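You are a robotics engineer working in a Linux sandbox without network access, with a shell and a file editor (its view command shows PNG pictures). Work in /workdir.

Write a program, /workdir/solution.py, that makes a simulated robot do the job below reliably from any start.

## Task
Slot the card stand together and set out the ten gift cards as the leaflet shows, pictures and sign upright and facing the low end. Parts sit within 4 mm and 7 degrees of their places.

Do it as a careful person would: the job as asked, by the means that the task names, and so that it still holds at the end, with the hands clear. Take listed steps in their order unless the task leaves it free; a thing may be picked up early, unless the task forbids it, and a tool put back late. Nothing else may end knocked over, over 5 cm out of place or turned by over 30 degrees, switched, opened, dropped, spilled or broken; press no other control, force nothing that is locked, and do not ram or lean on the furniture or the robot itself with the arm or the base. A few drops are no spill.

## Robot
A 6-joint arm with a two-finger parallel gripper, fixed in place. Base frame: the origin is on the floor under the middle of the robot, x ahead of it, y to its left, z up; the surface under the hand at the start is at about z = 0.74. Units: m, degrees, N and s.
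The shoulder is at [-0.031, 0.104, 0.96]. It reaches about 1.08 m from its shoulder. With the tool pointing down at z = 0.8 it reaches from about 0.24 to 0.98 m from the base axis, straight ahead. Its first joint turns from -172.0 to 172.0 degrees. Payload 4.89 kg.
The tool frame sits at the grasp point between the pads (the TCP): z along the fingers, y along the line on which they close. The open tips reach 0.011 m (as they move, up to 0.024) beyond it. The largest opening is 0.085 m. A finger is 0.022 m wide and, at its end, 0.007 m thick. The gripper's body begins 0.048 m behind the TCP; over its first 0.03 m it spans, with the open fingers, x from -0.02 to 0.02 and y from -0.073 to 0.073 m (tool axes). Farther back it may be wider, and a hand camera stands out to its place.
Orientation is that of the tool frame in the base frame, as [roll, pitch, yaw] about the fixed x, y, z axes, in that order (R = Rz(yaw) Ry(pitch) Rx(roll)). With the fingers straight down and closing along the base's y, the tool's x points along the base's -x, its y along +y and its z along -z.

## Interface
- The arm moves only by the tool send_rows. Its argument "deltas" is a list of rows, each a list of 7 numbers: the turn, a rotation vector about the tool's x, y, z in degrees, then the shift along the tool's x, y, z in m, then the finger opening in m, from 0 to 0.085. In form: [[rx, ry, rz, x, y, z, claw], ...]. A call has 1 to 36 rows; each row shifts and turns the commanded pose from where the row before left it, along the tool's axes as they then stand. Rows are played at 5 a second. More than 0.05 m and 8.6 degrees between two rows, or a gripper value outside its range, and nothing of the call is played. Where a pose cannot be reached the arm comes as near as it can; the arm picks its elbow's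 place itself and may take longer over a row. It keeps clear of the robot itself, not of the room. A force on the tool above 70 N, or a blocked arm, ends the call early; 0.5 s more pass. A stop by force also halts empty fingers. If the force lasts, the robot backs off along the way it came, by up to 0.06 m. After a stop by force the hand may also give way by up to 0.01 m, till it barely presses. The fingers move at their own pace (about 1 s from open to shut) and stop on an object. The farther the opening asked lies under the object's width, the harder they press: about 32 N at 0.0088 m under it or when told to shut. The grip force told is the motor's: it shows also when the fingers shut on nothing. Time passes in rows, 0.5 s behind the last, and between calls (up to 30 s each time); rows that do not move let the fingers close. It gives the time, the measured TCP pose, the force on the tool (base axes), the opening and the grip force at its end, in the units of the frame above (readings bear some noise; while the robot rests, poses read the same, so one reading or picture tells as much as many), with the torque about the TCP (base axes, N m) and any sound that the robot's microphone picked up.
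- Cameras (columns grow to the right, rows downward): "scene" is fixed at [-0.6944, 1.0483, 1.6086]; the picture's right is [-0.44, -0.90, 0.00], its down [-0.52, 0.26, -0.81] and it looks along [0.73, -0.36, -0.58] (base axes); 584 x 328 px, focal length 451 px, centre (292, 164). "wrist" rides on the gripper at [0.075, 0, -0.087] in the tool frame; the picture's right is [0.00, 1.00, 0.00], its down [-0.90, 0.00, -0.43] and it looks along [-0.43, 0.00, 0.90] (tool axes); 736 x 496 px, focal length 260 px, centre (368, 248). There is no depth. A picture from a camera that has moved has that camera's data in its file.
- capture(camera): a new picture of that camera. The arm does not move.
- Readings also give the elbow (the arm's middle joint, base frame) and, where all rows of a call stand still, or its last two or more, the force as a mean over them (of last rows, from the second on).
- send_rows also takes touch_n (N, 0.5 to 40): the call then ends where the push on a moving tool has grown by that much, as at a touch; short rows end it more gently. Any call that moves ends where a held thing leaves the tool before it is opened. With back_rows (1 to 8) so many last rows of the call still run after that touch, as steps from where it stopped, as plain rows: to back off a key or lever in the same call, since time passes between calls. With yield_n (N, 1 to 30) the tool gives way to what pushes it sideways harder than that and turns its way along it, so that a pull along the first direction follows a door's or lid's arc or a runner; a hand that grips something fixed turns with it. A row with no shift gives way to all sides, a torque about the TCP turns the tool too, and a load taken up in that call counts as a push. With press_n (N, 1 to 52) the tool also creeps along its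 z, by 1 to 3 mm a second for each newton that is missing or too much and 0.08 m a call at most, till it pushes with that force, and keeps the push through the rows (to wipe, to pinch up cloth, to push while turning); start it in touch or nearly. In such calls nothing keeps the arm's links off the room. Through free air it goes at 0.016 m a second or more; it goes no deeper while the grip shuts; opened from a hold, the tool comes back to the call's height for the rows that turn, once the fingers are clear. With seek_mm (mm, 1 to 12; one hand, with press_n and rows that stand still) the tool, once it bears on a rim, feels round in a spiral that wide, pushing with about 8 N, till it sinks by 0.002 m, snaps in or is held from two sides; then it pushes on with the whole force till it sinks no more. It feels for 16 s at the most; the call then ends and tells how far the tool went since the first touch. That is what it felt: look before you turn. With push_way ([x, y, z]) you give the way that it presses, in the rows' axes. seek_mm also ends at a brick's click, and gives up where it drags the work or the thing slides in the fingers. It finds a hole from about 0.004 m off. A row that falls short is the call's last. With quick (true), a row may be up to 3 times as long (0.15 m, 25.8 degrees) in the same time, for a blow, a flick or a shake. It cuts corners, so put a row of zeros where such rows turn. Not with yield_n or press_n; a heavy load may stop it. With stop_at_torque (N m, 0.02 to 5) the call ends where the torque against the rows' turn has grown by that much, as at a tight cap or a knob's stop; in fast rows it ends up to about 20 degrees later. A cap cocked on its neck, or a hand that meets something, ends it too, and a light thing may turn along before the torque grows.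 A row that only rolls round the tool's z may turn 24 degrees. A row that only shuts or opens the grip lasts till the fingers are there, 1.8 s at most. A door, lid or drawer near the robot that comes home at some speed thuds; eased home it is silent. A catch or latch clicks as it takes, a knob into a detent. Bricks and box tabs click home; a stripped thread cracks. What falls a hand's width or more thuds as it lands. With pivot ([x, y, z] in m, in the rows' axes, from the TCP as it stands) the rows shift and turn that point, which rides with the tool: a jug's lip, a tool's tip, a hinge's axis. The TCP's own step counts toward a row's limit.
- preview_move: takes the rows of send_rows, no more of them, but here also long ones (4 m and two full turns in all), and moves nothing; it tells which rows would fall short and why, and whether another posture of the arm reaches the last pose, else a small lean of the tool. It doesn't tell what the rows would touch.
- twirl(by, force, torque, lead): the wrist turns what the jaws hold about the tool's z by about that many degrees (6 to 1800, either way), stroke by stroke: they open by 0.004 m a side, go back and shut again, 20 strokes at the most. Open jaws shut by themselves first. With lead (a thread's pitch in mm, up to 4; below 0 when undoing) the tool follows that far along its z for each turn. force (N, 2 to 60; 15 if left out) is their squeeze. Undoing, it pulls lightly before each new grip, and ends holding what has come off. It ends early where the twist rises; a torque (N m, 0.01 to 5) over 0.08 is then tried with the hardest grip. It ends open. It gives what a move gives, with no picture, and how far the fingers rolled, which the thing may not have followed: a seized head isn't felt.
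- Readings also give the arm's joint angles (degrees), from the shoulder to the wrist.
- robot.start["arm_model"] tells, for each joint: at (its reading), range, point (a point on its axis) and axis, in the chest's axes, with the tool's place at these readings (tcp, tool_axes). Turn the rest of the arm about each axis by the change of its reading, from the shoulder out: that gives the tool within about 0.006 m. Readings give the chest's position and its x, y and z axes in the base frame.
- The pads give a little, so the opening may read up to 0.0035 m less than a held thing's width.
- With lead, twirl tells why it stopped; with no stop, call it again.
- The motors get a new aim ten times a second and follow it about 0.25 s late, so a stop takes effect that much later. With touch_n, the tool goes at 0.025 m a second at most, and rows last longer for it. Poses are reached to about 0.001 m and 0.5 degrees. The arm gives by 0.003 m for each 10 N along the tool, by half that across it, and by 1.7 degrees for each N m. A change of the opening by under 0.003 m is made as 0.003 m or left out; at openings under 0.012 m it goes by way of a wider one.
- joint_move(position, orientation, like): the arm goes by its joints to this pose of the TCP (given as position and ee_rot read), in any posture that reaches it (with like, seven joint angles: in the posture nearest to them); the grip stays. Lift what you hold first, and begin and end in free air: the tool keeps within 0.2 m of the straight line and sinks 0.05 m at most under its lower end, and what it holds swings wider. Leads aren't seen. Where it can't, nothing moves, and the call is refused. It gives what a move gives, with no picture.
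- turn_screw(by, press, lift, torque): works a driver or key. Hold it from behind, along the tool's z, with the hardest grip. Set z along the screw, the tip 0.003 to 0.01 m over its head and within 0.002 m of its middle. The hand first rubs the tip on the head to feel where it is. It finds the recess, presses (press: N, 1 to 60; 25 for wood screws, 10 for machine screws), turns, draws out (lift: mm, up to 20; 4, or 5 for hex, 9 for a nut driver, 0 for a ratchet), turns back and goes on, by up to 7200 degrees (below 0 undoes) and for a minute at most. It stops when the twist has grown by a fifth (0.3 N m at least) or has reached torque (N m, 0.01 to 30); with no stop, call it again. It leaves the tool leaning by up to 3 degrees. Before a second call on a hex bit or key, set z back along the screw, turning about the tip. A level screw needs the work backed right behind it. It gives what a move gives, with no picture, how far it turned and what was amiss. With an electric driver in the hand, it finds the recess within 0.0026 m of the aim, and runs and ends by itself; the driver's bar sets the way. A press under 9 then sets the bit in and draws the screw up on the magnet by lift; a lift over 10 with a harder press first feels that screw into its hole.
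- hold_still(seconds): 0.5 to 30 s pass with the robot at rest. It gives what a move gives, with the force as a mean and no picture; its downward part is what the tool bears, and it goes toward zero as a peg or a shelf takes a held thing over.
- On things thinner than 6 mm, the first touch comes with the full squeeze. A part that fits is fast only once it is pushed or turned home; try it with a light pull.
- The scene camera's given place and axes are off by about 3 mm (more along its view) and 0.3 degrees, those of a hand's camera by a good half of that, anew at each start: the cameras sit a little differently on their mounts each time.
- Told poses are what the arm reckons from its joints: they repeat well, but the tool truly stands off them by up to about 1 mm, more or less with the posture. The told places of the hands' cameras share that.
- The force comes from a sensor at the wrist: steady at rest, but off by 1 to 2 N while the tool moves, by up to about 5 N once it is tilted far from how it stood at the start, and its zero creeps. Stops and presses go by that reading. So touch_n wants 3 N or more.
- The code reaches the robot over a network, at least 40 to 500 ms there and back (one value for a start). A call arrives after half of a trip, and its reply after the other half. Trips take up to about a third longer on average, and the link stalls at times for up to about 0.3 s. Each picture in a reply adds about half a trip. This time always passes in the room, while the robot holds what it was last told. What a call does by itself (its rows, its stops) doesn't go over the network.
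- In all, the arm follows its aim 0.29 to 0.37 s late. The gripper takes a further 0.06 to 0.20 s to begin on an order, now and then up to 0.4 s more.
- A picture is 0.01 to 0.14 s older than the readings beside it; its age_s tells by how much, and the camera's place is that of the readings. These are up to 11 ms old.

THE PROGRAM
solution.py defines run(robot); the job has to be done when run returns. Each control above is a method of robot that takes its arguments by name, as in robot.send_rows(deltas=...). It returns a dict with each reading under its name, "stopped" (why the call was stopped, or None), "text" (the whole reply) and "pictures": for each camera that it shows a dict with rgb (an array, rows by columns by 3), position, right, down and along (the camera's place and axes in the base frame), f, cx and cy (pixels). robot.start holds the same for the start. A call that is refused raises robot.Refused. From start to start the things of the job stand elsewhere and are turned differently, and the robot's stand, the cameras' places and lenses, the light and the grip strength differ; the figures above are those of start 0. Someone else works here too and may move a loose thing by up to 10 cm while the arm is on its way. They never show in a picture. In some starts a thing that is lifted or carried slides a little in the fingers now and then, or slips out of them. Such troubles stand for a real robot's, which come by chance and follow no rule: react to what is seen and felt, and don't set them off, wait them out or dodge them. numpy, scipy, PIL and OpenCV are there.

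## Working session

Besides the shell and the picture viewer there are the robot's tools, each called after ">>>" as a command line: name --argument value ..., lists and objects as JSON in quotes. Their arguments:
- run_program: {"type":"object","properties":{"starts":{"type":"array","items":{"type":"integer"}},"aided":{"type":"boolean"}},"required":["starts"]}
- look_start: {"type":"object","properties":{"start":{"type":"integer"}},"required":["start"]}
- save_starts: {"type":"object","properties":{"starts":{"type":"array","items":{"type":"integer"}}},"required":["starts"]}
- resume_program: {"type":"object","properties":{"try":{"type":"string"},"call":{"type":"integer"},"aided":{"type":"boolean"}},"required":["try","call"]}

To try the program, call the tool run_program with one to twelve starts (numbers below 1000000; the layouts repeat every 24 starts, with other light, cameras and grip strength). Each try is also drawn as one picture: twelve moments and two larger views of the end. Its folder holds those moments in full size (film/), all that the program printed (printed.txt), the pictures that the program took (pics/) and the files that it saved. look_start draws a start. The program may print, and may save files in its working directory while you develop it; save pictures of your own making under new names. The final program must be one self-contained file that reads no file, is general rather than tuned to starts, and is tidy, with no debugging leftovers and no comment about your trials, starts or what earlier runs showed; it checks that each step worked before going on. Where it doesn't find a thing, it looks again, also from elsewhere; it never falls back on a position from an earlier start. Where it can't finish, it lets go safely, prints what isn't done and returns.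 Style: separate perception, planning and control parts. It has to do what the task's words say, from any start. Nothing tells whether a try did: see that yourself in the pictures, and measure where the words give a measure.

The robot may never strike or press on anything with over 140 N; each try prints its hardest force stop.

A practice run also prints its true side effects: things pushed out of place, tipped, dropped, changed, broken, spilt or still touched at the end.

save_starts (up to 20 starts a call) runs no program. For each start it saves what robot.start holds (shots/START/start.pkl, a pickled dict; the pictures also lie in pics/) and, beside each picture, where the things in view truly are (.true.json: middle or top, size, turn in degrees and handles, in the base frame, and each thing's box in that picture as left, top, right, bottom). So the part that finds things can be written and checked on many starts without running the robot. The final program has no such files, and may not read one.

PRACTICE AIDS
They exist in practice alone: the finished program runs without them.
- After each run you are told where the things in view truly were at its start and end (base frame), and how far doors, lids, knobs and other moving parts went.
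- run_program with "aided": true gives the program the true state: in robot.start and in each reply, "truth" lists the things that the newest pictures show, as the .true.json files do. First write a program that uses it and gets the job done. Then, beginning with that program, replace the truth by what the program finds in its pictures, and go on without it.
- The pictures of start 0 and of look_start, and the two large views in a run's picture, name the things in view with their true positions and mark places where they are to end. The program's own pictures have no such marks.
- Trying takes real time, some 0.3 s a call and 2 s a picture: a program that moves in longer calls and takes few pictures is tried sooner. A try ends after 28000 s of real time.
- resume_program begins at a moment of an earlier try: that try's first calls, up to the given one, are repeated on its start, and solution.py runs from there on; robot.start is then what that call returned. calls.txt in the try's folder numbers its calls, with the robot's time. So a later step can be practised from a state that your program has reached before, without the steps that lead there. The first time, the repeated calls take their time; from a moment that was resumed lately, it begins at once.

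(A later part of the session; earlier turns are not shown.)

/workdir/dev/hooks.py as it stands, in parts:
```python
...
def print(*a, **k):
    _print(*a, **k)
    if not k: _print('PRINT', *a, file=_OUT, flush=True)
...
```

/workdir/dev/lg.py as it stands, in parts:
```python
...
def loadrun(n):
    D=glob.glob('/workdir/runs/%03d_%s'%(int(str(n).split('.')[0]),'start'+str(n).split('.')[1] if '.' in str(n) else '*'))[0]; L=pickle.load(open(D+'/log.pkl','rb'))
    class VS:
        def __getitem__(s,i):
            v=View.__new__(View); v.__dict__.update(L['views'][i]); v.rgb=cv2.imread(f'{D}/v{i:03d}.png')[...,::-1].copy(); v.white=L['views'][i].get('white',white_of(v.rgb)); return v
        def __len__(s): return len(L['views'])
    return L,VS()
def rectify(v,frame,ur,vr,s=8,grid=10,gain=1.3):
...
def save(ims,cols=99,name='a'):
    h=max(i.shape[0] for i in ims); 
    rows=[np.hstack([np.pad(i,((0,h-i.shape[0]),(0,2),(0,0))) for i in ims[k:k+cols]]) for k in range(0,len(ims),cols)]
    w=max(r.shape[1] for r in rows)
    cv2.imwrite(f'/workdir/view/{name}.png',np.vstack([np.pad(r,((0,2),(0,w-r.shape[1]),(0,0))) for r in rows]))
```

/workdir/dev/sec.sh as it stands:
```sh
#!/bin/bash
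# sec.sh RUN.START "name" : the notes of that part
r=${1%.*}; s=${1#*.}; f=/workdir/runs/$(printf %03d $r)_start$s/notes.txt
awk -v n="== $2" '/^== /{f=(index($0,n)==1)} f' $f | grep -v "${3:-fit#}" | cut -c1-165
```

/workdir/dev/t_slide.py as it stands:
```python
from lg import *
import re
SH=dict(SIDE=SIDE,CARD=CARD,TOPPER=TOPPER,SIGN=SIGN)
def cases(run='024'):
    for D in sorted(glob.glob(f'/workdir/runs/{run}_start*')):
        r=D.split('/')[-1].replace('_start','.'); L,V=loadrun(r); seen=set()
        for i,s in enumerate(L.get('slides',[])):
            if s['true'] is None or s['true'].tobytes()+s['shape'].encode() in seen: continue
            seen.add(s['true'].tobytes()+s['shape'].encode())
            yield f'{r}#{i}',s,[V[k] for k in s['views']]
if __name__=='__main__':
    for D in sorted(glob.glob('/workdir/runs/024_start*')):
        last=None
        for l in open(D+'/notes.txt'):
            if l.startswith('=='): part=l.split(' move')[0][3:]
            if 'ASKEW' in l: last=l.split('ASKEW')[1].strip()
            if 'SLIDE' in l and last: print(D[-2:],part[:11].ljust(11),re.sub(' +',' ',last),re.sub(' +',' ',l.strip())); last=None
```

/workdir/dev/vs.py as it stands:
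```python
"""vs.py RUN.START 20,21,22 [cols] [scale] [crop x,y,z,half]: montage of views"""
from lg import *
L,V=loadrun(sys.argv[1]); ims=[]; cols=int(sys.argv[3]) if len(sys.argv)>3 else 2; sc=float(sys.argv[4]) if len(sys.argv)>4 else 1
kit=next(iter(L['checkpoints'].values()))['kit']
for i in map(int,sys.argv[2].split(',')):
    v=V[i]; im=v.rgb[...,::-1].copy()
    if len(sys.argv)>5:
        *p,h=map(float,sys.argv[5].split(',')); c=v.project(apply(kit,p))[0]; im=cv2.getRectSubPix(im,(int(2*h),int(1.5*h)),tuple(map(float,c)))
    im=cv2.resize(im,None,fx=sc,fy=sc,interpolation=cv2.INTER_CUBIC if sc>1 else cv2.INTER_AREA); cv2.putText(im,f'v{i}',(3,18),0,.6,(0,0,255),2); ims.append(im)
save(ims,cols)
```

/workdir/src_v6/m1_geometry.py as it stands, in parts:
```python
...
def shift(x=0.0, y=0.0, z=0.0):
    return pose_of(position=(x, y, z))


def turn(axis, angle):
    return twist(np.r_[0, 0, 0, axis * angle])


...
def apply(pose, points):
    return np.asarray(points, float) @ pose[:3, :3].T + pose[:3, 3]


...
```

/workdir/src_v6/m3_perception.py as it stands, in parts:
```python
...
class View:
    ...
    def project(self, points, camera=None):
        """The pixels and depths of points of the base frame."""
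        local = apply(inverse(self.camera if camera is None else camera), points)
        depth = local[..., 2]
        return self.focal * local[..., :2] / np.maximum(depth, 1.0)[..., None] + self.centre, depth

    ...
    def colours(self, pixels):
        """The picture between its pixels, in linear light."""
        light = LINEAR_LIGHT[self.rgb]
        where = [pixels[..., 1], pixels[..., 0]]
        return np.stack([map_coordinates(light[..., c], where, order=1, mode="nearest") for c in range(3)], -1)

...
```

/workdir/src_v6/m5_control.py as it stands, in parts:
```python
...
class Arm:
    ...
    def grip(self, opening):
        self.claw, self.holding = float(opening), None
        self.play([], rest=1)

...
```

```bash
cd /workdir/dev; python3 vs.py 24.50 161,162,163,164 2 2.2 -295,-9,5,150; cd ..; grep -h -E "feel [0-9]+ \[ ?0\. +-7\.5 +-3\. \]" runs/02[34]*/notes.txt | head -40
```

```text
   feel 395 [ 0.  -7.5 -3. ] -> [-0.51 -7.05 13.16] F [0.99 0.14 2.3 ]
   feel 321 [ 0.  -7.5 -3. ] -> [ 0.79 -7.86  9.54] F [1.49 0.07 2.  ]
   feel 480 [ 0.  -7.5 -3. ] -> [-0.39 -6.79 13.42] F [-2.12  1.42 -0.3 ]
   feel 515 [ 0.  -7.5 -3. ] -> [-0.18 -7.08 11.32] F [-2.19  1.34 -0.9 ]
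   feel 323 [ 0.  -7.5 -3. ] -> [ 0.42 -7.43 22.81] F [-3.75  1.07  2.6 ]
   feel 193 [ 0.  -7.5 -3. ] -> [ 0.51 -6.6  25.24] F [-1.56 -1.41 -1.3 ]
   feel 208 [ 0.  -7.5 -3. ] -> [ 0.31 -7.35  8.15] F [-1.49 -1.62 -1.7 ]
   feel 223 [ 0.  -7.5 -3. ] -> [ 0.01 -6.39  6.98] F [-1.84 -1.55 -1.8 ]
   feel 274 [ 0.  -7.5 -3. ] -> [ 0.18 -6.42 15.85] F [-1.42 -1.69 -0.8 ]
   feel 289 [ 0.  -7.5 -3. ] -> [ 0.44 -7.14  9.26] F [-1.7  -1.55 -1.8 ]
   feel 304 [ 0.  -7.5 -3. ] -> [ 0.08 -7.34  9.1 ] F [-1.7  -1.69 -1.5 ]
   feel 303 [ 0.  -7.5 -3. ] -> [-0.07 -7.71 13.06] F [1.  0.9 0.5]
   feel 324 [ 0.  -7.5 -3. ] -> [-0.28 -7.74  9.04] F [1.  0.7 1.2]
   feel 345 [ 0.  -7.5 -3. ] -> [ 0.27 -7.45  8.85] F [0.6 0.9 0.3]
   feel 383 [ 0.  -7.5 -3. ] -> [ 0.15 -6.72 13.05] F [1.  0.8 1.1]
   feel 404 [ 0.  -7.5 -3. ] -> [-0.09 -6.86  8.82] F [1.6  1.09 1.3 ]
   feel 425 [ 0.  -7.5 -3. ] -> [ 0.09 -7.28  8.87] F [1.7  0.59 0.7 ]
   feel 449 [ 0.  -7.5 -3. ] -> [-0.04 -7.37 13.05] F [1.4  0.39 0.5 ]
   feel 470 [ 0.  -7.5 -3. ] -> [-0.2  -6.72  9.07] F [0.3 0.2 1.1]
   feel 491 [ 0.  -7.5 -3. ] -> [-0.26 -7.17 11.69] F [1.5  0.49 0.7 ]
   feel 552 [ 0.  -7.5 -3. ] -> [-0.4  -6.61 13.04] F [0.3 0.3 0.9]
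   feel 712 [ 0.  -7.5 -3. ] -> [-0.12 -7.13 12.84] F [0.11 1.7  0.5 ]
   feel 733 [ 0.  -7.5 -3. ] -> [ 0.09 -7.76  9.07] F [0.1 0.2 0.4]
   feel 754 [ 0.  -7.5 -3. ] -> [-0.34 -6.74  8.79] F [0.1 0.5 0.3]
   feel 792 [ 0.  -7.5 -3. ] -> [ 0.51 -7.37 13.15] F [-0.2  1.   0.6]
   feel 813 [ 0.  -7.5 -3. ] -> [-0.4  -7.07  8.83] F [-0.1  1.   0.1]
   feel 834 [ 0.  -7.5 -3. ] -> [-0.2  -7.06  8.57] F [-0.5  1.1  0.7]
   feel 858 [ 0.  -7.5 -3. ] -> [ 0.38 -7.2  13.14] F [-0.49  1.2   0.  ]
   feel 879 [ 0.  -7.5 -3. ] -> [-0.17 -7.14  8.69] F [0.2 0.7 0.6]
   feel 900 [ 0.  -7.5 -3. ] -> [-0.44 -7.78  8.82] F [0.21 1.7  0.5 ]
   feel 946 [ 0.  -7.5 -3. ] -> [ 0.13 -7.26 23.45] F [ 0.39 -1.6  -0.6 ]
   feel 967 [ 0.  -7.5 -3. ] -> [-0.13 -3.58 22.47] F [ 0.23  6.3  -1.4 ]
   feel 988 [ 0.  -7.5 -3. ] -> [-0.46 -6.9  12.86] F [-0.39  1.3   0.5 ]
   feel 1012 [ 0.  -7.5 -3. ] -> [ 0.66 -7.12 13.34] F [-0.29  1.3   0.  ]
   feel 1033 [ 0.  -7.5 -3. ] -> [ 0.12 -7.26  8.78] F [0.11 1.8  0.6 ]
   feel 1054 [ 0.  -7.5 -3. ] -> [-0.95 -6.89  8.92] F [-0.99  1.3   0.  ]
   feel 1265 [ 0.  -7.5 -3. ] -> [-0.42 -7.3  12.84] F [-2.09  1.31  0.7 ]
   feel 1286 [ 0.  -7.5 -3. ] -> [ 0.04 -7.28  9.04] F [-2.09  1.91  0.  ]
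   feel 1307 [ 0.  -7.5 -3. ] -> [-0.33 -7.37  8.86] F [-1.79  2.01  0.2 ]
   feel 2175 [ 0.  -7.5 -3. ] -> [-0.28 -7.77 13.05] F [-2.89  1.51 -1.9 ]
```

View /workdir/view/a.png

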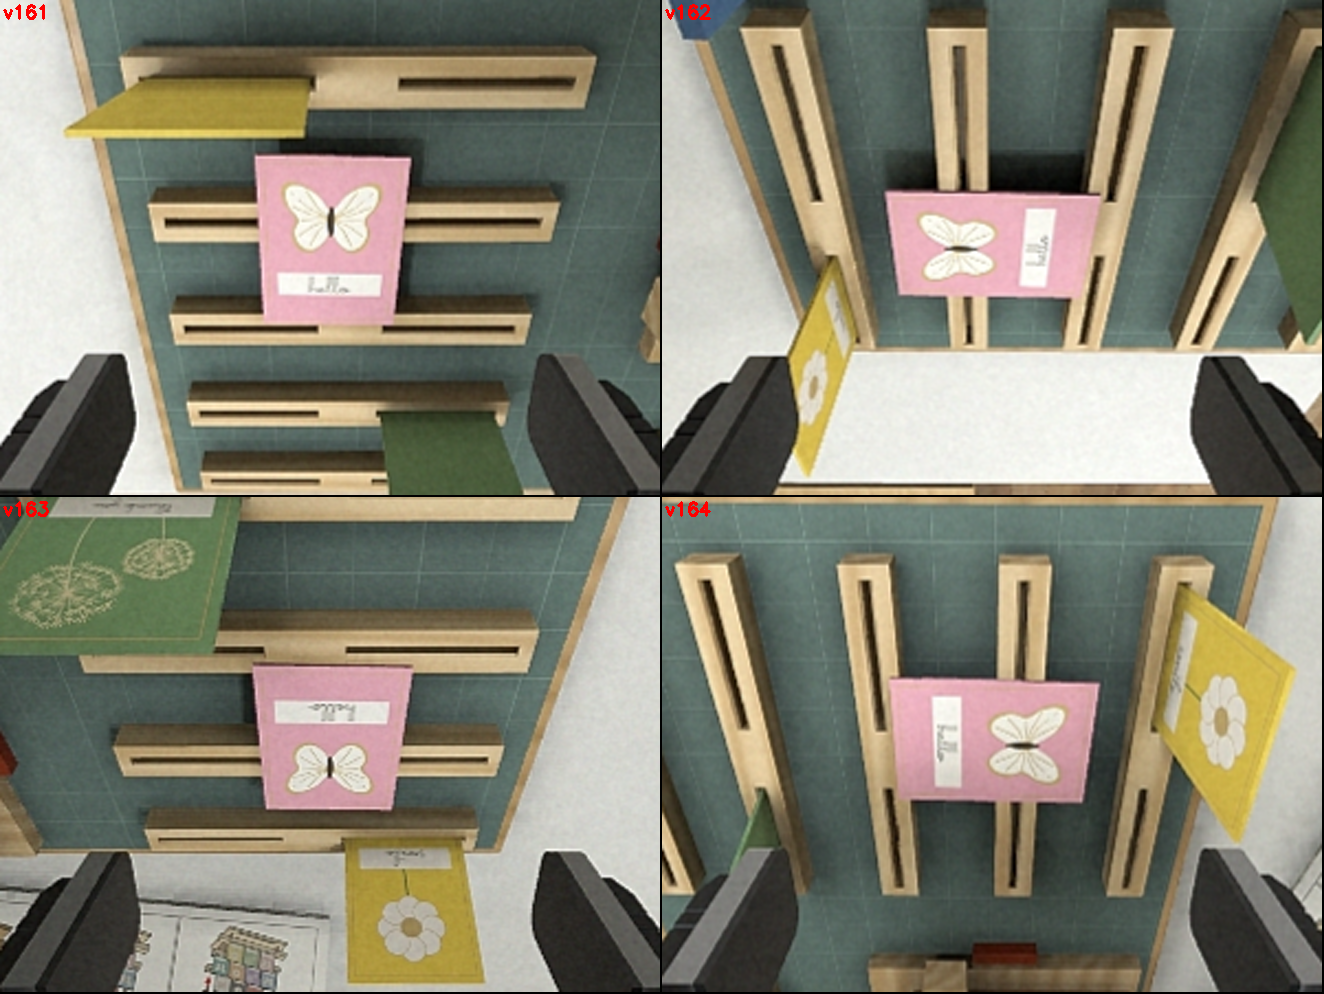

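```bash
cd /workdir/dev; cat > t_tray.py <<'EOF'
from lg import *
L,V=loadrun('24.50'); kit=next(iter(L['checkpoints'].values()))['kit']
def top(v,z,xr,yr,s=4):
    fr=kit@shift(0,0,z)@turn(X,-90)
    return rectify(v,fr,xr,yr,s=s,grid=10)
ims=[top(V[i],4,(-395,-175),(-75,90),3) for i in (161,162,163,164)]
save(ims,2)
EOF
python3 t_tray.py; cd ..; for s in runs/024*/notes.txt; do awk '/^== /{p=$2} /feel [0-9]+ \[ ?0\. +-7\.5 /{ if (p=="sign") print FILENAME, $0}' $s; done | cut -c1-130 | head -40
```

```text
runs/024_start42/notes.txt    feel 469 [ 0.  -7.5 -3. ] -> [-0.11 -7.7  19.67] F [-0.14 -0.57  5.1 ]
runs/024_start43/notes.txt    feel 671 [ 0.  -7.5 -3. ] -> [-0.4  -6.88 14.17] F [ 0.6 -0.3  2.7]
runs/024_start43/notes.txt    feel 692 [ 0.  -7.5 -3. ] -> [-0.22 -6.97  8.43] F [-0.2 -0.6  2.4]
runs/024_start43/notes.txt    feel 713 [ 0.  -7.5 -3. ] -> [ 0.02 -7.09  9.41] F [-0.3 -0.4  2.2]
runs/024_start43/notes.txt    feel 734 [ 0.  -7.5 -3. ] -> [-0.19 -7.46  8.23] F [ 0.  -0.5  2.3]
runs/024_start43/notes.txt    feel 756 [ 0.  -7.5 -3. ] -> [-0.16 -7.57  9.05] F [ 0.3 -0.4  1.1]
runs/024_start43/notes.txt    feel 777 [ 0.  -7.5 -3. ] -> [ 0.07 -7.22  9.02] F [ 1.2 -0.3  1.9]
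runs/024_start43/notes.txt    feel 798 [ 0.  -7.5 -3. ] -> [-0.77 -7.21  8.37] F [ 0.1 -0.8  1.5]
runs/024_start43/notes.txt    feel 819 [ 0.  -7.5 -3. ] -> [-0.25 -7.62  8.69] F [ 0.3 -0.3  1.1]
runs/024_start43/notes.txt    feel 855 [ 0.  -7.5 -3. ] -> [-0.37 -7.34  9.21] F [ 0.7 -0.5  2.1]
runs/024_start43/notes.txt    feel 876 [ 0.  -7.5 -3. ] -> [ 0.26 -7.68  8.78] F [ 2.71 -1.89  8.2 ]
runs/024_start43/notes.txt    feel 897 [ 0.  -7.5 -3. ] -> [-0.27 -7.47  8.24] F [ 0.4 -0.7  1.6]
runs/024_start43/notes.txt    feel 918 [ 0.  -7.5 -3. ] -> [-0.27 -7.82  8.66] F [-0.2 -1.3  3.7]
runs/024_start43/notes.txt    feel 940 [ 0.  -7.5 -3. ] -> [-0.14 -6.96  8.72] F [-0.3 -0.7  0.3]
runs/024_start43/notes.txt    feel 961 [ 0.  -7.5 -3. ] -> [-0.19 -7.32  8.69] F [-0.2 -0.5  1.6]
runs/024_start43/notes.txt    feel 982 [ 0.  -7.5 -3. ] -> [-0.4  -6.91  8.22] F [-0.4 -1.2  1.2]
runs/024_start43/notes.txt    feel 1003 [ 0.  -7.5 -3. ] -> [ 0.18 -7.06  8.5 ] F [-0.3 -1.1  2.3]
runs/024_start44/notes.txt    feel 630 [ 0.  -7.5 -3. ] -> [ 0.09 -7.32 14.51] F [-0.51  1.6  -1.3 ]
runs/024_start44/notes.txt    feel 651 [ 0.  -7.5 -3. ] -> [-0.28 -8.03  8.87] F [-0.51  1.6  -1.2 ]
runs/024_start44/notes.txt    feel 672 [ 0.  -7.5 -3. ] -> [-0.18 -7.72  8.9 ] F [-0.81  1.8  -1.2 ]
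runs/024_start44/notes.txt    feel 693 [ 0.  -7.5 -3. ] -> [ 0.03 -7.12  8.88] F [-0.71  2.   -1.1 ]
runs/024_start44/notes.txt    feel 715 [ 0.  -7.5 -3. ] -> [-1.01 -7.27  8.41] F [-0.3 -0.5 -0.4]
runs/024_start44/notes.txt    feel 736 [ 0.  -7.5 -3. ] -> [-0.87 -7.42  7.92] F [ 0.21 -1.5   0.  ]
runs/024_start44/notes.txt    feel 757 [ 0.  -7.5 -3. ] -> [-0.36 -7.65  7.73] F [ 0.41 -1.3  -0.3 ]
runs/024_start44/notes.txt    feel 778 [ 0.  -7.5 -3. ] -> [-0.94 -7.41  7.73] F [ 1.01 -1.49  1.6 ]
runs/024_start44/notes.txt    feel 814 [ 0.  -7.5 -3. ] -> [-0.17 -7.39  8.5 ] F [ 1.01 -1.39  0.5 ]
runs/024_start44/notes.txt    feel 835 [ 0.  -7.5 -3. ] -> [-0.13 -7.51  8.  ] F [ 0.71 -1.5  -1.4 ]
runs/024_start44/notes.txt    feel 856 [ 0.  -7.5 -3. ] -> [-0.44 -7.59  8.15] F [ 0.71 -1.3  -0.5 ]
runs/024_start44/notes.txt    feel 877 [ 0.  -7.5 -3. ] -> [-0.87 -7.15  7.94] F [ 1.11 -1.39 -0.  ]
runs/024_start44/notes.txt    feel 899 [ 0.  -7.5 -3. ] -> [-0.45 -6.95  8.6 ] F [ 1.01 -1.2  -0.6 ]
runs/024_start44/notes.txt    feel 920 [ 0.  -7.5 -3. ] -> [-0.51 -7.18  7.73] F [ 0.91 -1.4  -0.4 ]
runs/024_start44/notes.txt    feel 941 [ 0.  -7.5 -3. ] -> [-0.83 -7.5   7.67] F [ 0.71 -1.1  -0.8 ]
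runs/024_start44/notes.txt    feel 962 [ 0.  -7.5 -3. ] -> [-0.69 -8.08  8.03] F [ 0.51 -1.2  -0.3 ]
runs/024_start44/notes.txt    feel 998 [ 0.  -7.5 -3. ] -> [-0.44 -7.5   8.49] F [ 0.71 -1.2   0.2 ]
runs/024_start44/notes.txt    feel 1019 [ 0.  -7.5 -3. ] -> [-0.73 -7.09  8.08] F [ 0.6 -0.9  0.3]
runs/024_start44/notes.txt    feel 1040 [ 0.  -7.5 -3. ] -> [-1.08 -7.36  8.03] F [ 0.81 -1.1  -0.  ]
runs/024_start44/notes.txt    feel 1061 [ 0.  -7.5 -3. ] -> [-0.68 -7.4   7.55] F [ 0.9 -1.  -0.2]
runs/024_start44/notes.txt    feel 1083 [ 0.  -7.5 -3. ] -> [-0.39 -7.34  8.5 ] F [ 1.  -0.8 -0.4]
runs/024_start44/notes.txt    feel 1104 [ 0.  -7.5 -3. ] -> [-0.8  -7.15  7.69] F [ 0.9 -0.9  0.1]
runs/024_start44/notes.txt    feel 1125 [ 0.  -7.5 -3. ] -> [-0.45 -7.37  7.65] F [ 1.1  -0.89 -0.5 ]
```

View /workdir/view/a.png

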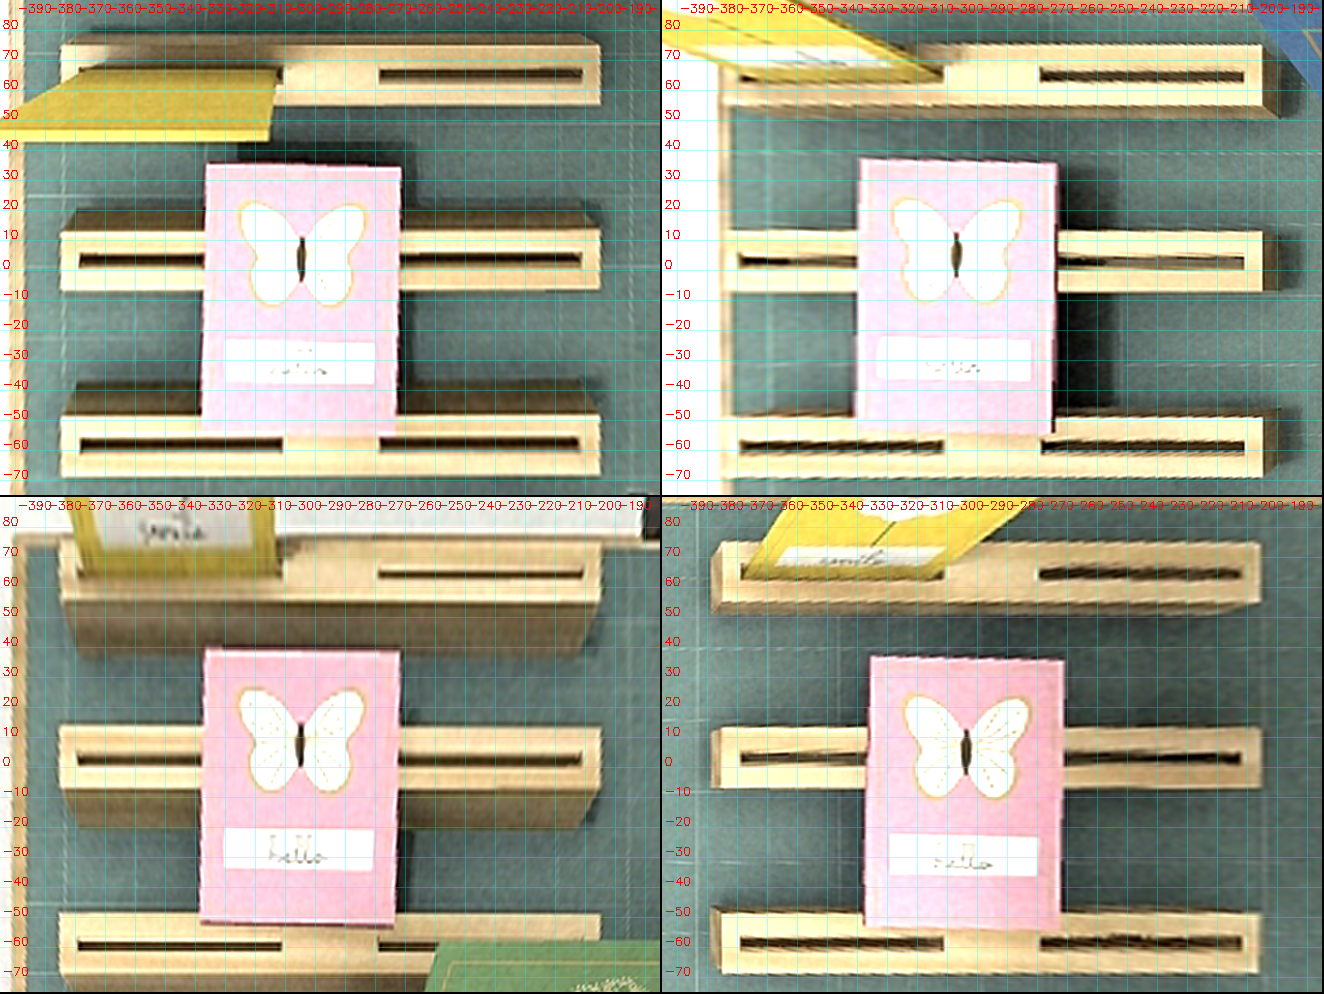

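```bash
cd /workdir; dev/sec.sh 24.46 "right side" | grep -v -E "audit|feel" | head -40;  dev/sec.sh 24.49 "right side" | grep -v -E "audit|feel" | head -90
```

```text
== right side move call 29
   recognise right side v 12 edges 0.91 0.81 evidence 0.96
      truth-belief [-0.19  0.34 -0.25] yaw -90.1 tilt 0 believed 0.1
   grasp [ 10.    -0.    60.15   0.   180.     0.  ] 30.0 way [-0.  0. 18.] 1 False
   gripped 6.0 [ 0.   0.  -0.2]
   lifted 6.0
   ASKEW [ 0.9   0.   -1.11  0.    1.21  0.  ]
      truth-belief [ 1.07  0.47 -2.07] yaw -89.9 tilt 1 believed 0.2
   SLIDE#0 v14 [-18.75 -16.     0.75  11.  ] [0.66 0.64 0.87 0.77] injected [ 0.9   0.    1.38 -0.    1.21 -0.  ]
   SLIDE#1 v18 [-12.75  15.5   19.25] [0.59 0.54 0.72] injected [19.65  0.    1.08 -0.    1.21 -0.  ]
   SLIDE#2 v22 [] [] injected [32.4   0.    0.64 -0.    1.21 -0.  ]
   SLIDE#3 v26 [] [] injected [32.4   0.    0.21 -0.    1.21 -0.  ]
PRINT right side: it does not go in
   stand [-108.01 -124.     -3.5     0.      0.      0.  ] 1.2809807836572062 -8.592990582998206e-31
   lowered True 0.09065017679017728
   gripped 0.0 [ 0.2  0.4 -1.2]
PRINT backing off: the fingers did not close on it
== right side search call 124
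   FOUND#0 right side v 30 call 133 mid [ -57. -124.   32.] normal slant 90 edges 0.95 evidence 0.90 TRUE [([-99.0, 10.0, 47.0], 0), ([-76.0, -124.0, 43.0], 0)]
== right side retrieve call 133
   grasp [  0.     0.    52.65 180.     0.     0.  ] 20.0 way [-0.01 -0.03 18.  ] 1 True
   gripped 6.0 [ 0.4  0.1 -0.6]
   lifted 6.0
   stand [-108.01 -124.     -3.5     0.      0.      0.  ] -0.0 -0.0
   lowered True 0.11857640510231704
   gripped 6.0 [-0.3  0.2 -1. ]
   recognise right side v 34 edges 0.91 0.84 evidence 0.98
      truth-belief [-0.09 -0.3  -0.31] yaw -89.9 tilt 0 believed 0.4
released right side [-0.34  0.6   0.19  0.42 -0.01  0.01] True
== right side move call 149
   recognise right side v 35 edges 0.90 0.81 evidence 0.95
      truth-belief [-0.03 -0.32 -0.39] yaw -89.9 tilt 0 believed 0.4
   grasp [ 10.    -0.    60.15   0.   180.     0.  ] 30.0 way [-0.  0. 18.] 1 False
   gripped 6.0 [-0.1  0.8 -0.7]
   lifted 6.0
      truth-belief [ 0.45 -0.11 -0.67] yaw -90.0 tilt 0 believed 0.1
   recognise right side v 37 edges 0.89 0.85 evidence 0.89
      truth-belief [-0.83 -0.48 -0.22] yaw -90.2 tilt 0 believed 0.3
released right side [ 0.06  0.31  0.15 -0.25 -0.13  0.16] True
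== right side move call 29
   recognise right side v 12 edges 0.82 0.52 evidence 0.95
      truth-belief [-0.41 -0.61  0.19] yaw -90.0 tilt 0 believed 0.1
   grasp [ 10.    -0.    60.15   0.   180.     0.  ] 30.0 way [-0.  0. 18.] 1 False
   gripped 6.1000000000000005 [ 0.1  0.5 -0.3]
   lifted 6.1000000000000005
   ASKEW [-6.33  0.   -4.63  0.    2.11  0.  ]
      truth-belief [-4.41 -0.15 -4.09] yaw -90.2 tilt 2 believed 0.2
   SLIDE#0 v14 [-18.75  -7.75   3.     6.  ] [0.73 0.9  0.78 0.55] injected [-6.33 -0.    2.53 -0.    2.11 -0.  ]
   SLIDE#1 v18 [-12.5   11.25] [0.62 0.91] injected [12.42 -0.    2.   -0.    2.11 -0.  ]
   SLIDE#2 v22 [-9.75] [0.58] injected [24.92 -0.    1.32 -0.    2.11 -0.  ]
   SLIDE#3 v26 [] [] injected [34.67  0.    1.48 -0.    2.11 -0.  ]
PRINT right side: it does not go in
   stand [-108.01 -124.     -3.5     0.      0.      0.  ] 2.183427000355323 -8.592990582998206e-31
   lowered True -0.45470192837183276
   gripped 0.0 [ 0.8  0.6 -0.5]
PRINT backing off: the fingers did not close on it
== right side search call 124
   FOUND#0 right side v 30 call 133 mid [-55. -84.   4.] normal slant 163 edges 0.84 evidence 0.82 TRUE [([-99.0, 11.0, 47.0], 0), ([-75.0, -74.0, 7.0], 74)]
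== right side retrieve call 133
   grasp [ 75.6    0.   107.1  166.3    0.   -68.88] 21.0 way [-36.7  -16.46  89.53] 4 True
   gripped 0.0 [ 0.4 -0.4 -1.2]
PRINT right side: the fingers did not close on it
== right side search call 139
   FOUND#1 right side v 34 call 147 mid [-55. -84.   4.] normal slant 164 edges 0.84 evidence 0.84 TRUE [([-99.0, 11.0, 47.0], 0), ([-75.0, -73.0, 7.0], 74)]
== right side retrieve call 147
   grasp [  75.6   -0.   107.1   -0.  -135.    -0. ] 21.0 way [-36.7  -15.81  89.68] 4 True
   gripped 0.0 [ 0.8 -0.3 -1.3]
PRINT right side: the fingers did not close on it
== right side search call 153
   FOUND#2 right side v 38 call 162 mid [-55. -84.   4.] normal slant 164 edges 0.84 evidence 0.84 TRUE [([-99.0, 11.0, 47.0], 0), ([-76.0, -73.0, 7.0], 74)]
== right side retrieve call 162
   grasp [ 38.3    0.   109.4  166.3    0.   -68.88] 21.0 way [-30.97 -13.39  78.48] 4 True
   gripped 0.0 [ 1.3 -0.3 -0.6]
PRINT right side: the fingers did not close on it
== right side search call 168
   FOUND#3 right side v 42 call 176 mid [-54. -85.   4.] normal slant 164 edges 0.81 evidence 0.84 TRUE [([-99.0, 11.0, 47.0], 0), ([-74.0, -74.0, 7.0], 74)]
== right side retrieve call 176
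   grasp [  38.3   -0.   109.4   -0.  -135.    -0. ] 21.0 way [-30.96 -13.21  78.52] 4 True
   gripped 0.0 [ 0.6 -0.9 -1.2]
PRINT right side: the fingers did not close on it
== right side search call 182
   FOUND#4 right side v 46 call 191 mid [-52. -84.   4.] normal slant 164 edges 0.81 evidence 0.85 TRUE [([-99.0, 11.0, 47.0], 0), ([-71.0, -73.0, 7.0], 74)]
== right side retrieve call 191
   grasp [ 48.25   0.   109.45 166.3    0.   -68.88] 21.0 way [-32.56 -12.94  81.95] 4 True
   gripped 6.1000000000000005 [ 1.5 -0.5 -1.3]
   CALL 196 stopped: stopped in row 3: the held thing left the tool; the commanded pose is now the measured one []
PRINT right side: it slipped out of the fingers
== right side search call 198
   FOUND#5 right side v 50 call 206 mid [-53. -97.   1.] normal slant 167 edges 0.84 evidence 0.88 TRUE [([-99.0, 11.0, 47.0], 0), ([-69.0, -81.0, 4.0], 78)]
== right side lay_down call 206
   grasp [ 46.65 -19.36  80.   -69.28  69.28  69.28] 70.7 way [ 0.  0. 18.] 1 False
   gripped 46.4 [ 0.2  1.  -0.3]
   lifted 46.4
   lowered True -0.3191947954871921
== right side search call 214
   FOUND#6 right side v 54 call 222 mid [ -89. -168.    3.] normal slant 180 edges 0.89 evidence 0.77 TRUE [([-99.0, 11.0, 47.0], 0), ([-100.0, -188.0, 3.0], 90)]
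== right side retrieve call 222
   grasp [-78.12   0.     7.   127.28  -0.   127.28] 21.0 way [12.22 12.12 81.97] 4 True
   gripped 6.1000000000000005 [ 1.   1.6 -0.3]
   lifted 6.1000000000000005
   stand [-123.63 -124.     58.      0.     90.      0.  ] -90.0 -45.0
   lowered True 7.812542536515821
   gripped 6.1000000000000005 [ 0.2  0.2 -1.5]
   stand [-108.01 -124.     -3.5     0.      0.      0.  ] -45.0 -0.0
   lowered True 4.066850811526365
   gripped 6.1000000000000005 [ 0.8  0.3 -1.2]
   SLIDE#4 v58 [ -0.75  -5.    -7.   -16.  ] [0.64 0.74 0.75 0.51] injected None
   recognise right side v 62 edges 0.31 0.24 evidence 0.90
PRINT right side: it is not where it should be
== right side search call 262
   FOUND#7 right side v 63 call 271 mid [ -74. -165.   39.] normal slant 90 edges 0.91 evidence 0.86 TRUE [([-99.0, 11.0, 47.0], 0), ([-93.0, -164.0, 52.0], 5)]
== right side retrieve call 271
   grasp [  0.     0.    52.65 180.     0.     0.  ] 20.0 way [ 1.06 -1.04 17.94] 1 True
   gripped 6.1000000000000005 [ 1.8  1.1 -0.6]
   lifted 6.1000000000000005
   stand [-108.01 -124.     -3.5     0.      0.      0.  ] -0.0 -0.0
   lowered True 0.10512038298247717
   gripped 6.1000000000000005 [ 0.5  1.  -1.2]
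   recognise right side v 67 edges 0.91 0.80 evidence 0.97
      truth-belief [0.68 0.98 0.53] yaw -90.0 tilt 0 believed 0.2
released right side [-0.34  0.54 -0.04  0.27 -0.03  0.03] True
== right side move call 287
   recognise right side v 68 edges 0.91 0.85 evidence 0.95
      truth-belief [0.73 0.72 0.4 ] yaw -89.8 tilt 0 believed 0.2
   grasp [ 10.    -0.    60.15   0.   180.     0.  ] 30.0 way [-0.01  0.01 18.  ] 1 False
   gripped 6.1000000000000005 [ 0.8  0.8 -0.6]
   lifted 6.1000000000000005
      truth-belief [ 0.26 -0.13  0.56] yaw -90.0 tilt 0 believed 0.3
   recognise right side v 70 edges 0.86 0.80 evidence 0.88
```

```bash
cd /workdir/dev; cat > t_slide2.py <<'EOF'
from t_slide import *
def prof(views, shape, grip, reach, ys):
    corners = shape.start * (1, 0, 1)
    corner = corners[views[0].project(apply(views[0].tool @ grip, corners))[0][:, 1].argmin()]
    slides = np.sign(grip[0, 0]) * np.arange(reach, -reach, -0.25)
    points = corner + slides[:, None, None] * X + np.outer(ys, Y)
    profiles = np.log([view.colours(view.project(apply(view.tool @ grip, points))[0]).mean(1) + 0.02 for view in views])
    return slides, gaussian_filter1d(profiles, 2, axis=1, order=1) * 4, corner
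def truth_u(views,shape,grip,true,corner):
    v=views[0]; cs=shape.start*(1,0,1); row=v.project(apply(v.tool@true,cs))[0][:,1].min()
    s=np.arange(-60,60,.1); r=v.project(apply(v.tool@grip,corner+s[:,None]*X))[0][:,1]
    return s[np.abs(r-row).argmin()]
def measure2(views,shape,grip,reach,flank,rel):
    t=shape.thickness
    slides,mid,corner=prof(views,shape,grip,reach,np.array([-.2,0,.2])*t)
    steps=np.linalg.norm(mid,axis=2)
    if flank:
        fl=np.minimum(*[np.linalg.norm(prof(views,shape,grip,reach,s*(t/2+np.array([2.5,3.5])))[1],axis=2) for s in (1,-1)])
        steps=np.maximum(steps-flank*fl,0)
    steady=np.mean(steps/(steps+.15),0)
    peaks=np.flatnonzero((steady>max(.45,rel*steady.max()))&(steady==maximum_filter1d(steady,13)))
    return (slides[peaks[0]],steady[peaks[0]]) if len(peaks) else (np.nan,0),corner
if __name__=='__main__':
  for name,s,views in cases():
    if s['shape']=='SIGN': continue
    sh=SH[s['shape']]; out=[]
    for fl,rel,vs in ((0,.9,views),(0,1-1e-9,views),(1,.9,views),(1,.8,views),(1,.9,views[1:]),(1,.9,views[2:])):
        (u,st),corner=measure2(vs,sh,s['grip'],s['reach'],fl,rel); tu=truth_u(views,sh,s['grip'],s['true'],corner); out.append('%6.1f(%.2f)'%(u-tu,st))
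    print(name.ljust(11),s['shape'].ljust(7),'true %6.1f'%tu,*out)
EOF
python3 t_slide2.py
```

```text
024.40#0    SIDE    true    0.4    0.6(0.87)    nan(0.00)    0.6(0.86)    0.6(0.86)    0.6(0.86)    0.6(0.85)
024.40#4    CARD    true    4.4    0.1(0.80)    nan(0.00)    0.1(0.80)    0.1(0.80)    0.1(0.82)    0.1(0.86)
024.40#5    CARD    true   -4.2    0.2(0.72)    nan(0.00)    0.2(0.70)    0.2(0.70)   10.7(0.62)   10.7(0.91)
024.40#6    TOPPER  true   -6.3   -0.2(0.87)    nan(0.00)   -0.2(0.86)   -0.2(0.86)    0.0(0.92)   -0.5(0.94)
024.40#8    TOPPER  true    6.1   -0.1(0.84)    nan(0.00)   -0.1(0.81)   -0.1(0.81)   -0.1(0.82)    0.6(0.87)
024.41#0    SIDE    true   -1.6   -2.4(0.84)    nan(0.00)   -2.4(0.84)   -2.4(0.84)   -2.4(0.83)   -2.4(0.83)
024.41#4    SIDE    true    2.0   -1.8(0.87)    nan(0.00)   -1.8(0.86)   -1.8(0.86)   -1.8(0.86)   -1.8(0.86)
024.41#18   CARD    true   -8.0   -1.8(0.81)    nan(0.00)   -1.8(0.81)   -1.8(0.81)   -1.8(0.78)   15.7(0.89)
024.41#20   CARD    true  -14.0    0.2(0.80)    nan(0.00)    0.2(0.79)    0.2(0.79)    0.2(0.82)   18.7(0.86)
024.41#38   CARD    true   -5.3    0.3(0.78)    nan(0.00)    0.3(0.77)    0.3(0.77)    0.3(0.75)   11.8(0.84)
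024.42#0    SIDE    true    6.0   -0.3(0.91)    nan(0.00)   -0.3(0.90)   -0.3(0.90)   -0.3(0.90)   -0.3(0.90)
024.42#4    CARD    true   13.5   -0.0(0.71)    nan(0.00)    0.2(0.71)    0.2(0.71)    0.2(0.64)    0.2(0.52)
024.42#5    TOPPER  true   -0.8   -0.5(0.89)    nan(0.00)   -0.2(0.89)   -0.2(0.89)   -0.2(0.89)    7.3(0.83)
024.42#6    TOPPER  true   -5.6    0.6(0.83)    nan(0.00)    0.6(0.82)    0.6(0.82)    0.6(0.84)   11.8(0.84)
024.43#0    SIDE    true    4.2   -1.2(0.90)    nan(0.00)   -1.2(0.89)   -1.2(0.89)   -1.2(0.88)   -1.2(0.88)
024.43#4    SIDE    true    4.9   -2.7(0.91)    nan(0.00)   -2.7(0.91)   -2.7(0.91)   -2.7(0.91)   -2.7(0.91)
024.43#5    CARD    true    8.7    0.0(0.80)    nan(0.00)    0.0(0.79)    0.0(0.79)    0.0(0.75)    0.0(0.67)
024.43#6    CARD    true   -9.1    0.6(0.86)    nan(0.00)    0.6(0.86)    0.6(0.86)    0.6(0.84)   15.6(0.90)
024.43#12   CARD    true    8.8    0.4(0.81)    nan(0.00)    0.4(0.61)    0.4(0.61)    0.4(0.53)    nan(0.00)
024.43#13   TOPPER  true   -6.3    0.3(0.77)    nan(0.00)    0.3(0.75)    0.3(0.75)    0.3(0.76)    0.3(0.77)
024.44#0    SIDE    true    1.9    0.3(0.85)    nan(0.00)    0.3(0.84)    0.3(0.84)    0.3(0.85)    0.3(0.85)
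024.44#6    SIDE    true    2.8   -3.6(0.91)    nan(0.00)   -3.6(0.91)   -3.6(0.91)   -3.6(0.91)   -3.6(0.91)
024.44#7    CARD    true    2.8    0.9(0.77)    nan(0.00)    0.9(0.76)    0.9(0.76)    0.9(0.79)    0.9(0.83)
024.44#8    CARD    true    5.9    0.6(0.82)    nan(0.00)    0.6(0.81)    0.6(0.81)    0.6(0.82)    0.6(0.83)
024.44#9    CARD    true    5.4    0.6(0.81)    nan(0.00)    0.6(0.80)    0.6(0.80)    0.6(0.79)    1.8(0.81)
024.44#10   TOPPER  true   -3.9   -0.6(0.83)    nan(0.00)   -0.6(0.82)   -0.6(0.82)   -0.9(0.90)   -0.9(0.90)
024.44#11   TOPPER  true    5.4    0.1(0.84)    nan(0.00)    0.1(0.83)    0.1(0.83)    0.1(0.85)    0.6(0.89)
024.45#0    SIDE    true    2.8   -0.1(0.86)    nan(0.00)   -0.1(0.85)   -0.1(0.85)   -0.1(0.85)   -0.1(0.85)
024.45#4    SIDE    true    1.3    0.7(0.88)    nan(0.00)    0.7(0.88)    0.7(0.88)    0.7(0.88)    0.7(0.87)
024.45#13   CARD    true  -10.8   24.8(0.78)    nan(0.00)    0.0(0.77)    0.0(0.77)    0.3(0.75)   15.8(0.84)
024.45#16   TOPPER  true    6.0    0.2(0.88)    nan(0.00)    0.2(0.87)    0.2(0.87)    0.2(0.87)    0.2(0.86)
024.45#17   TOPPER  true    4.5    1.5(0.79)    nan(0.00)    1.2(0.77)    1.2(0.77)    1.5(0.79)    1.7(0.86)
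024.46#0    SIDE    true    1.1   -0.4(0.87)    nan(0.00)   -0.4(0.87)   -0.4(0.87)   -0.4(0.86)   -0.4(0.86)
024.46#4    CARD    true   -9.2    1.2(0.80)    nan(0.00)    1.2(0.80)    1.2(0.80)    1.2(0.76)   15.7(0.86)
024.46#5    TOPPER  true   -5.5   -0.3(0.85)    nan(0.00)   -0.3(0.84)   -0.3(0.84)   -0.3(0.90)   -0.3(0.90)
024.46#6    TOPPER  true   -5.0    0.5(0.80)    nan(0.00)    0.5(0.79)    0.5(0.79)    0.5(0.80)    0.5(0.80)
024.47#0    SIDE    true    1.7   -0.7(0.88)    nan(0.00)   -0.7(0.88)   -0.7(0.88)   -0.7(0.88)   -0.7(0.88)
024.47#4    CARD    true    0.7    1.0(0.80)    nan(0.00)    1.0(0.80)    1.0(0.80)    1.3(0.77)    5.5(0.92)
024.47#5    CARD    true   -4.0    0.7(0.86)    nan(0.00)    0.7(0.85)    0.7(0.85)    0.7(0.84)   10.0(0.89)
024.47#7    TOPPER  true   -3.8    2.0(0.89)    nan(0.00)    2.0(0.89)    2.0(0.89)    2.0(0.88)   10.5(0.83)
024.47#8    TOPPER  true   -9.1    0.6(0.86)    nan(0.00)    1.1(0.77)    1.1(0.77)    0.6(0.86)    0.6(0.87)
024.48#0    SIDE    true    0.3   -0.1(0.86)    nan(0.00)   -0.1(0.85)   -0.1(0.85)   -0.1(0.85)   -0.1(0.85)
024.48#4    SIDE    true    0.4    1.3(0.89)    nan(0.00)    1.3(0.88)    1.3(0.88)    1.3(0.88)    1.3(0.88)
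024.48#8    CARD    true   -0.3   -0.7(0.82)    nan(0.00)   -0.7(0.81)   -0.7(0.81)   -0.7(0.79)    5.8(0.87)
024.48#14   CARD    true    0.5   11.0(0.87)    nan(0.00)   -0.3(0.84)   11.2(0.69)   -0.3(0.84)    2.0(0.90)
024.48#15   CARD    true   -1.8   -0.7(0.79)    nan(0.00)   -0.7(0.78)   -0.7(0.78)   -0.7(0.75)    9.8(0.90)
024.48#21   CARD    true    7.2   -0.2(0.88)    nan(0.00)   -0.2(0.88)   -0.2(0.88)   -0.2(0.88)    0.0(0.89)
024.48#24   TOPPER  true    5.9   -0.2(0.90)    nan(0.00)   -0.2(0.89)   -0.2(0.89)   -0.2(0.89)   -0.2(0.89)
024.48#25   TOPPER  true    5.4   -0.2(0.83)    nan(0.00)   -0.2(0.80)   -0.2(0.80)   -0.2(0.81)    0.1(0.88)
024.49#0    SIDE    true   -6.1   -1.7(0.90)    nan(0.00)   -1.7(0.90)   -1.7(0.90)   -1.7(0.90)   -1.7(0.90)
024.49#5    CARD    true   -4.2    0.4(0.67)    nan(0.00)    0.4(0.66)    0.4(0.66)   11.7(0.62)   11.7(0.90)
024.49#6    TOPPER  true   -6.4    0.4(0.83)    nan(0.00)    0.4(0.82)    0.4(0.82)    0.1(0.89)    0.1(0.88)
024.49#7    TOPPER  true   -6.0    0.5(0.79)    nan(0.00)    0.5(0.78)    0.5(0.78)    0.5(0.78)   14.5(0.83)
024.50#0    SIDE    true   -6.7   -0.1(0.89)    nan(0.00)    0.2(0.87)    0.2(0.87)   -0.1(0.87)   -0.1(0.87)
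024.50#4    SIDE    true   -1.6   -0.7(0.92)    nan(0.00)   -0.7(0.91)   -0.7(0.91)   -0.7(0.91)   -0.7(0.91)
024.50#8    CARD    true   -6.0    0.2(0.91)    nan(0.00)    0.2(0.90)    0.2(0.90)    0.2(0.89)   12.7(0.91)
024.50#20   TOPPER  true   -6.8    1.0(0.86)    nan(0.00)    1.0(0.85)    1.0(0.85)    1.0(0.85)   14.3(0.81)
024.51#0    SIDE    true    2.1   -0.9(0.88)    nan(0.00)   -0.9(0.87)   -0.9(0.87)   -0.9(0.87)   -0.9(0.87)
024.51#4    SIDE    true   -4.5   -1.0(0.89)    nan(0.00)   -1.0(0.88)   -1.0(0.88)   -1.0(0.88)   -1.0(0.88)
024.51#5    CARD    true   -5.2   -0.6(0.76)    nan(0.00)   -0.6(0.76)   -0.6(0.76)   -0.6(0.72)   12.9(0.89)
024.51#6    CARD    true   -8.1   -0.9(0.85)    nan(0.00)   -0.9(0.84)   -0.9(0.84)   -0.9(0.82)   14.3(0.89)
024.51#7    CARD    true    2.9    0.6(0.69)    nan(0.00)    0.6(0.66)    0.6(0.66)    0.3(0.70)    0.6(0.80)
024.51#8    CARD    true    1.5   -0.0(0.78)    nan(0.00)   -0.0(0.78)   -0.0(0.78)    0.2(0.75)    5.7(0.86)
024.51#9    CARD    true  -12.0   26.5(0.80)    nan(0.00)    0.7(0.78)    0.7(0.78)    0.7(0.75)   16.7(0.79)
024.51#12   TOPPER  true    1.4   -0.7(0.79)    nan(0.00)   -0.7(0.79)   -0.7(0.79)   -0.4(0.87)   -0.4(0.86)
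024.51#13   TOPPER  true   -5.6    0.1(0.82)    nan(0.00)    0.1(0.80)    0.1(0.80)    0.1(0.82)    0.1(0.83)
```

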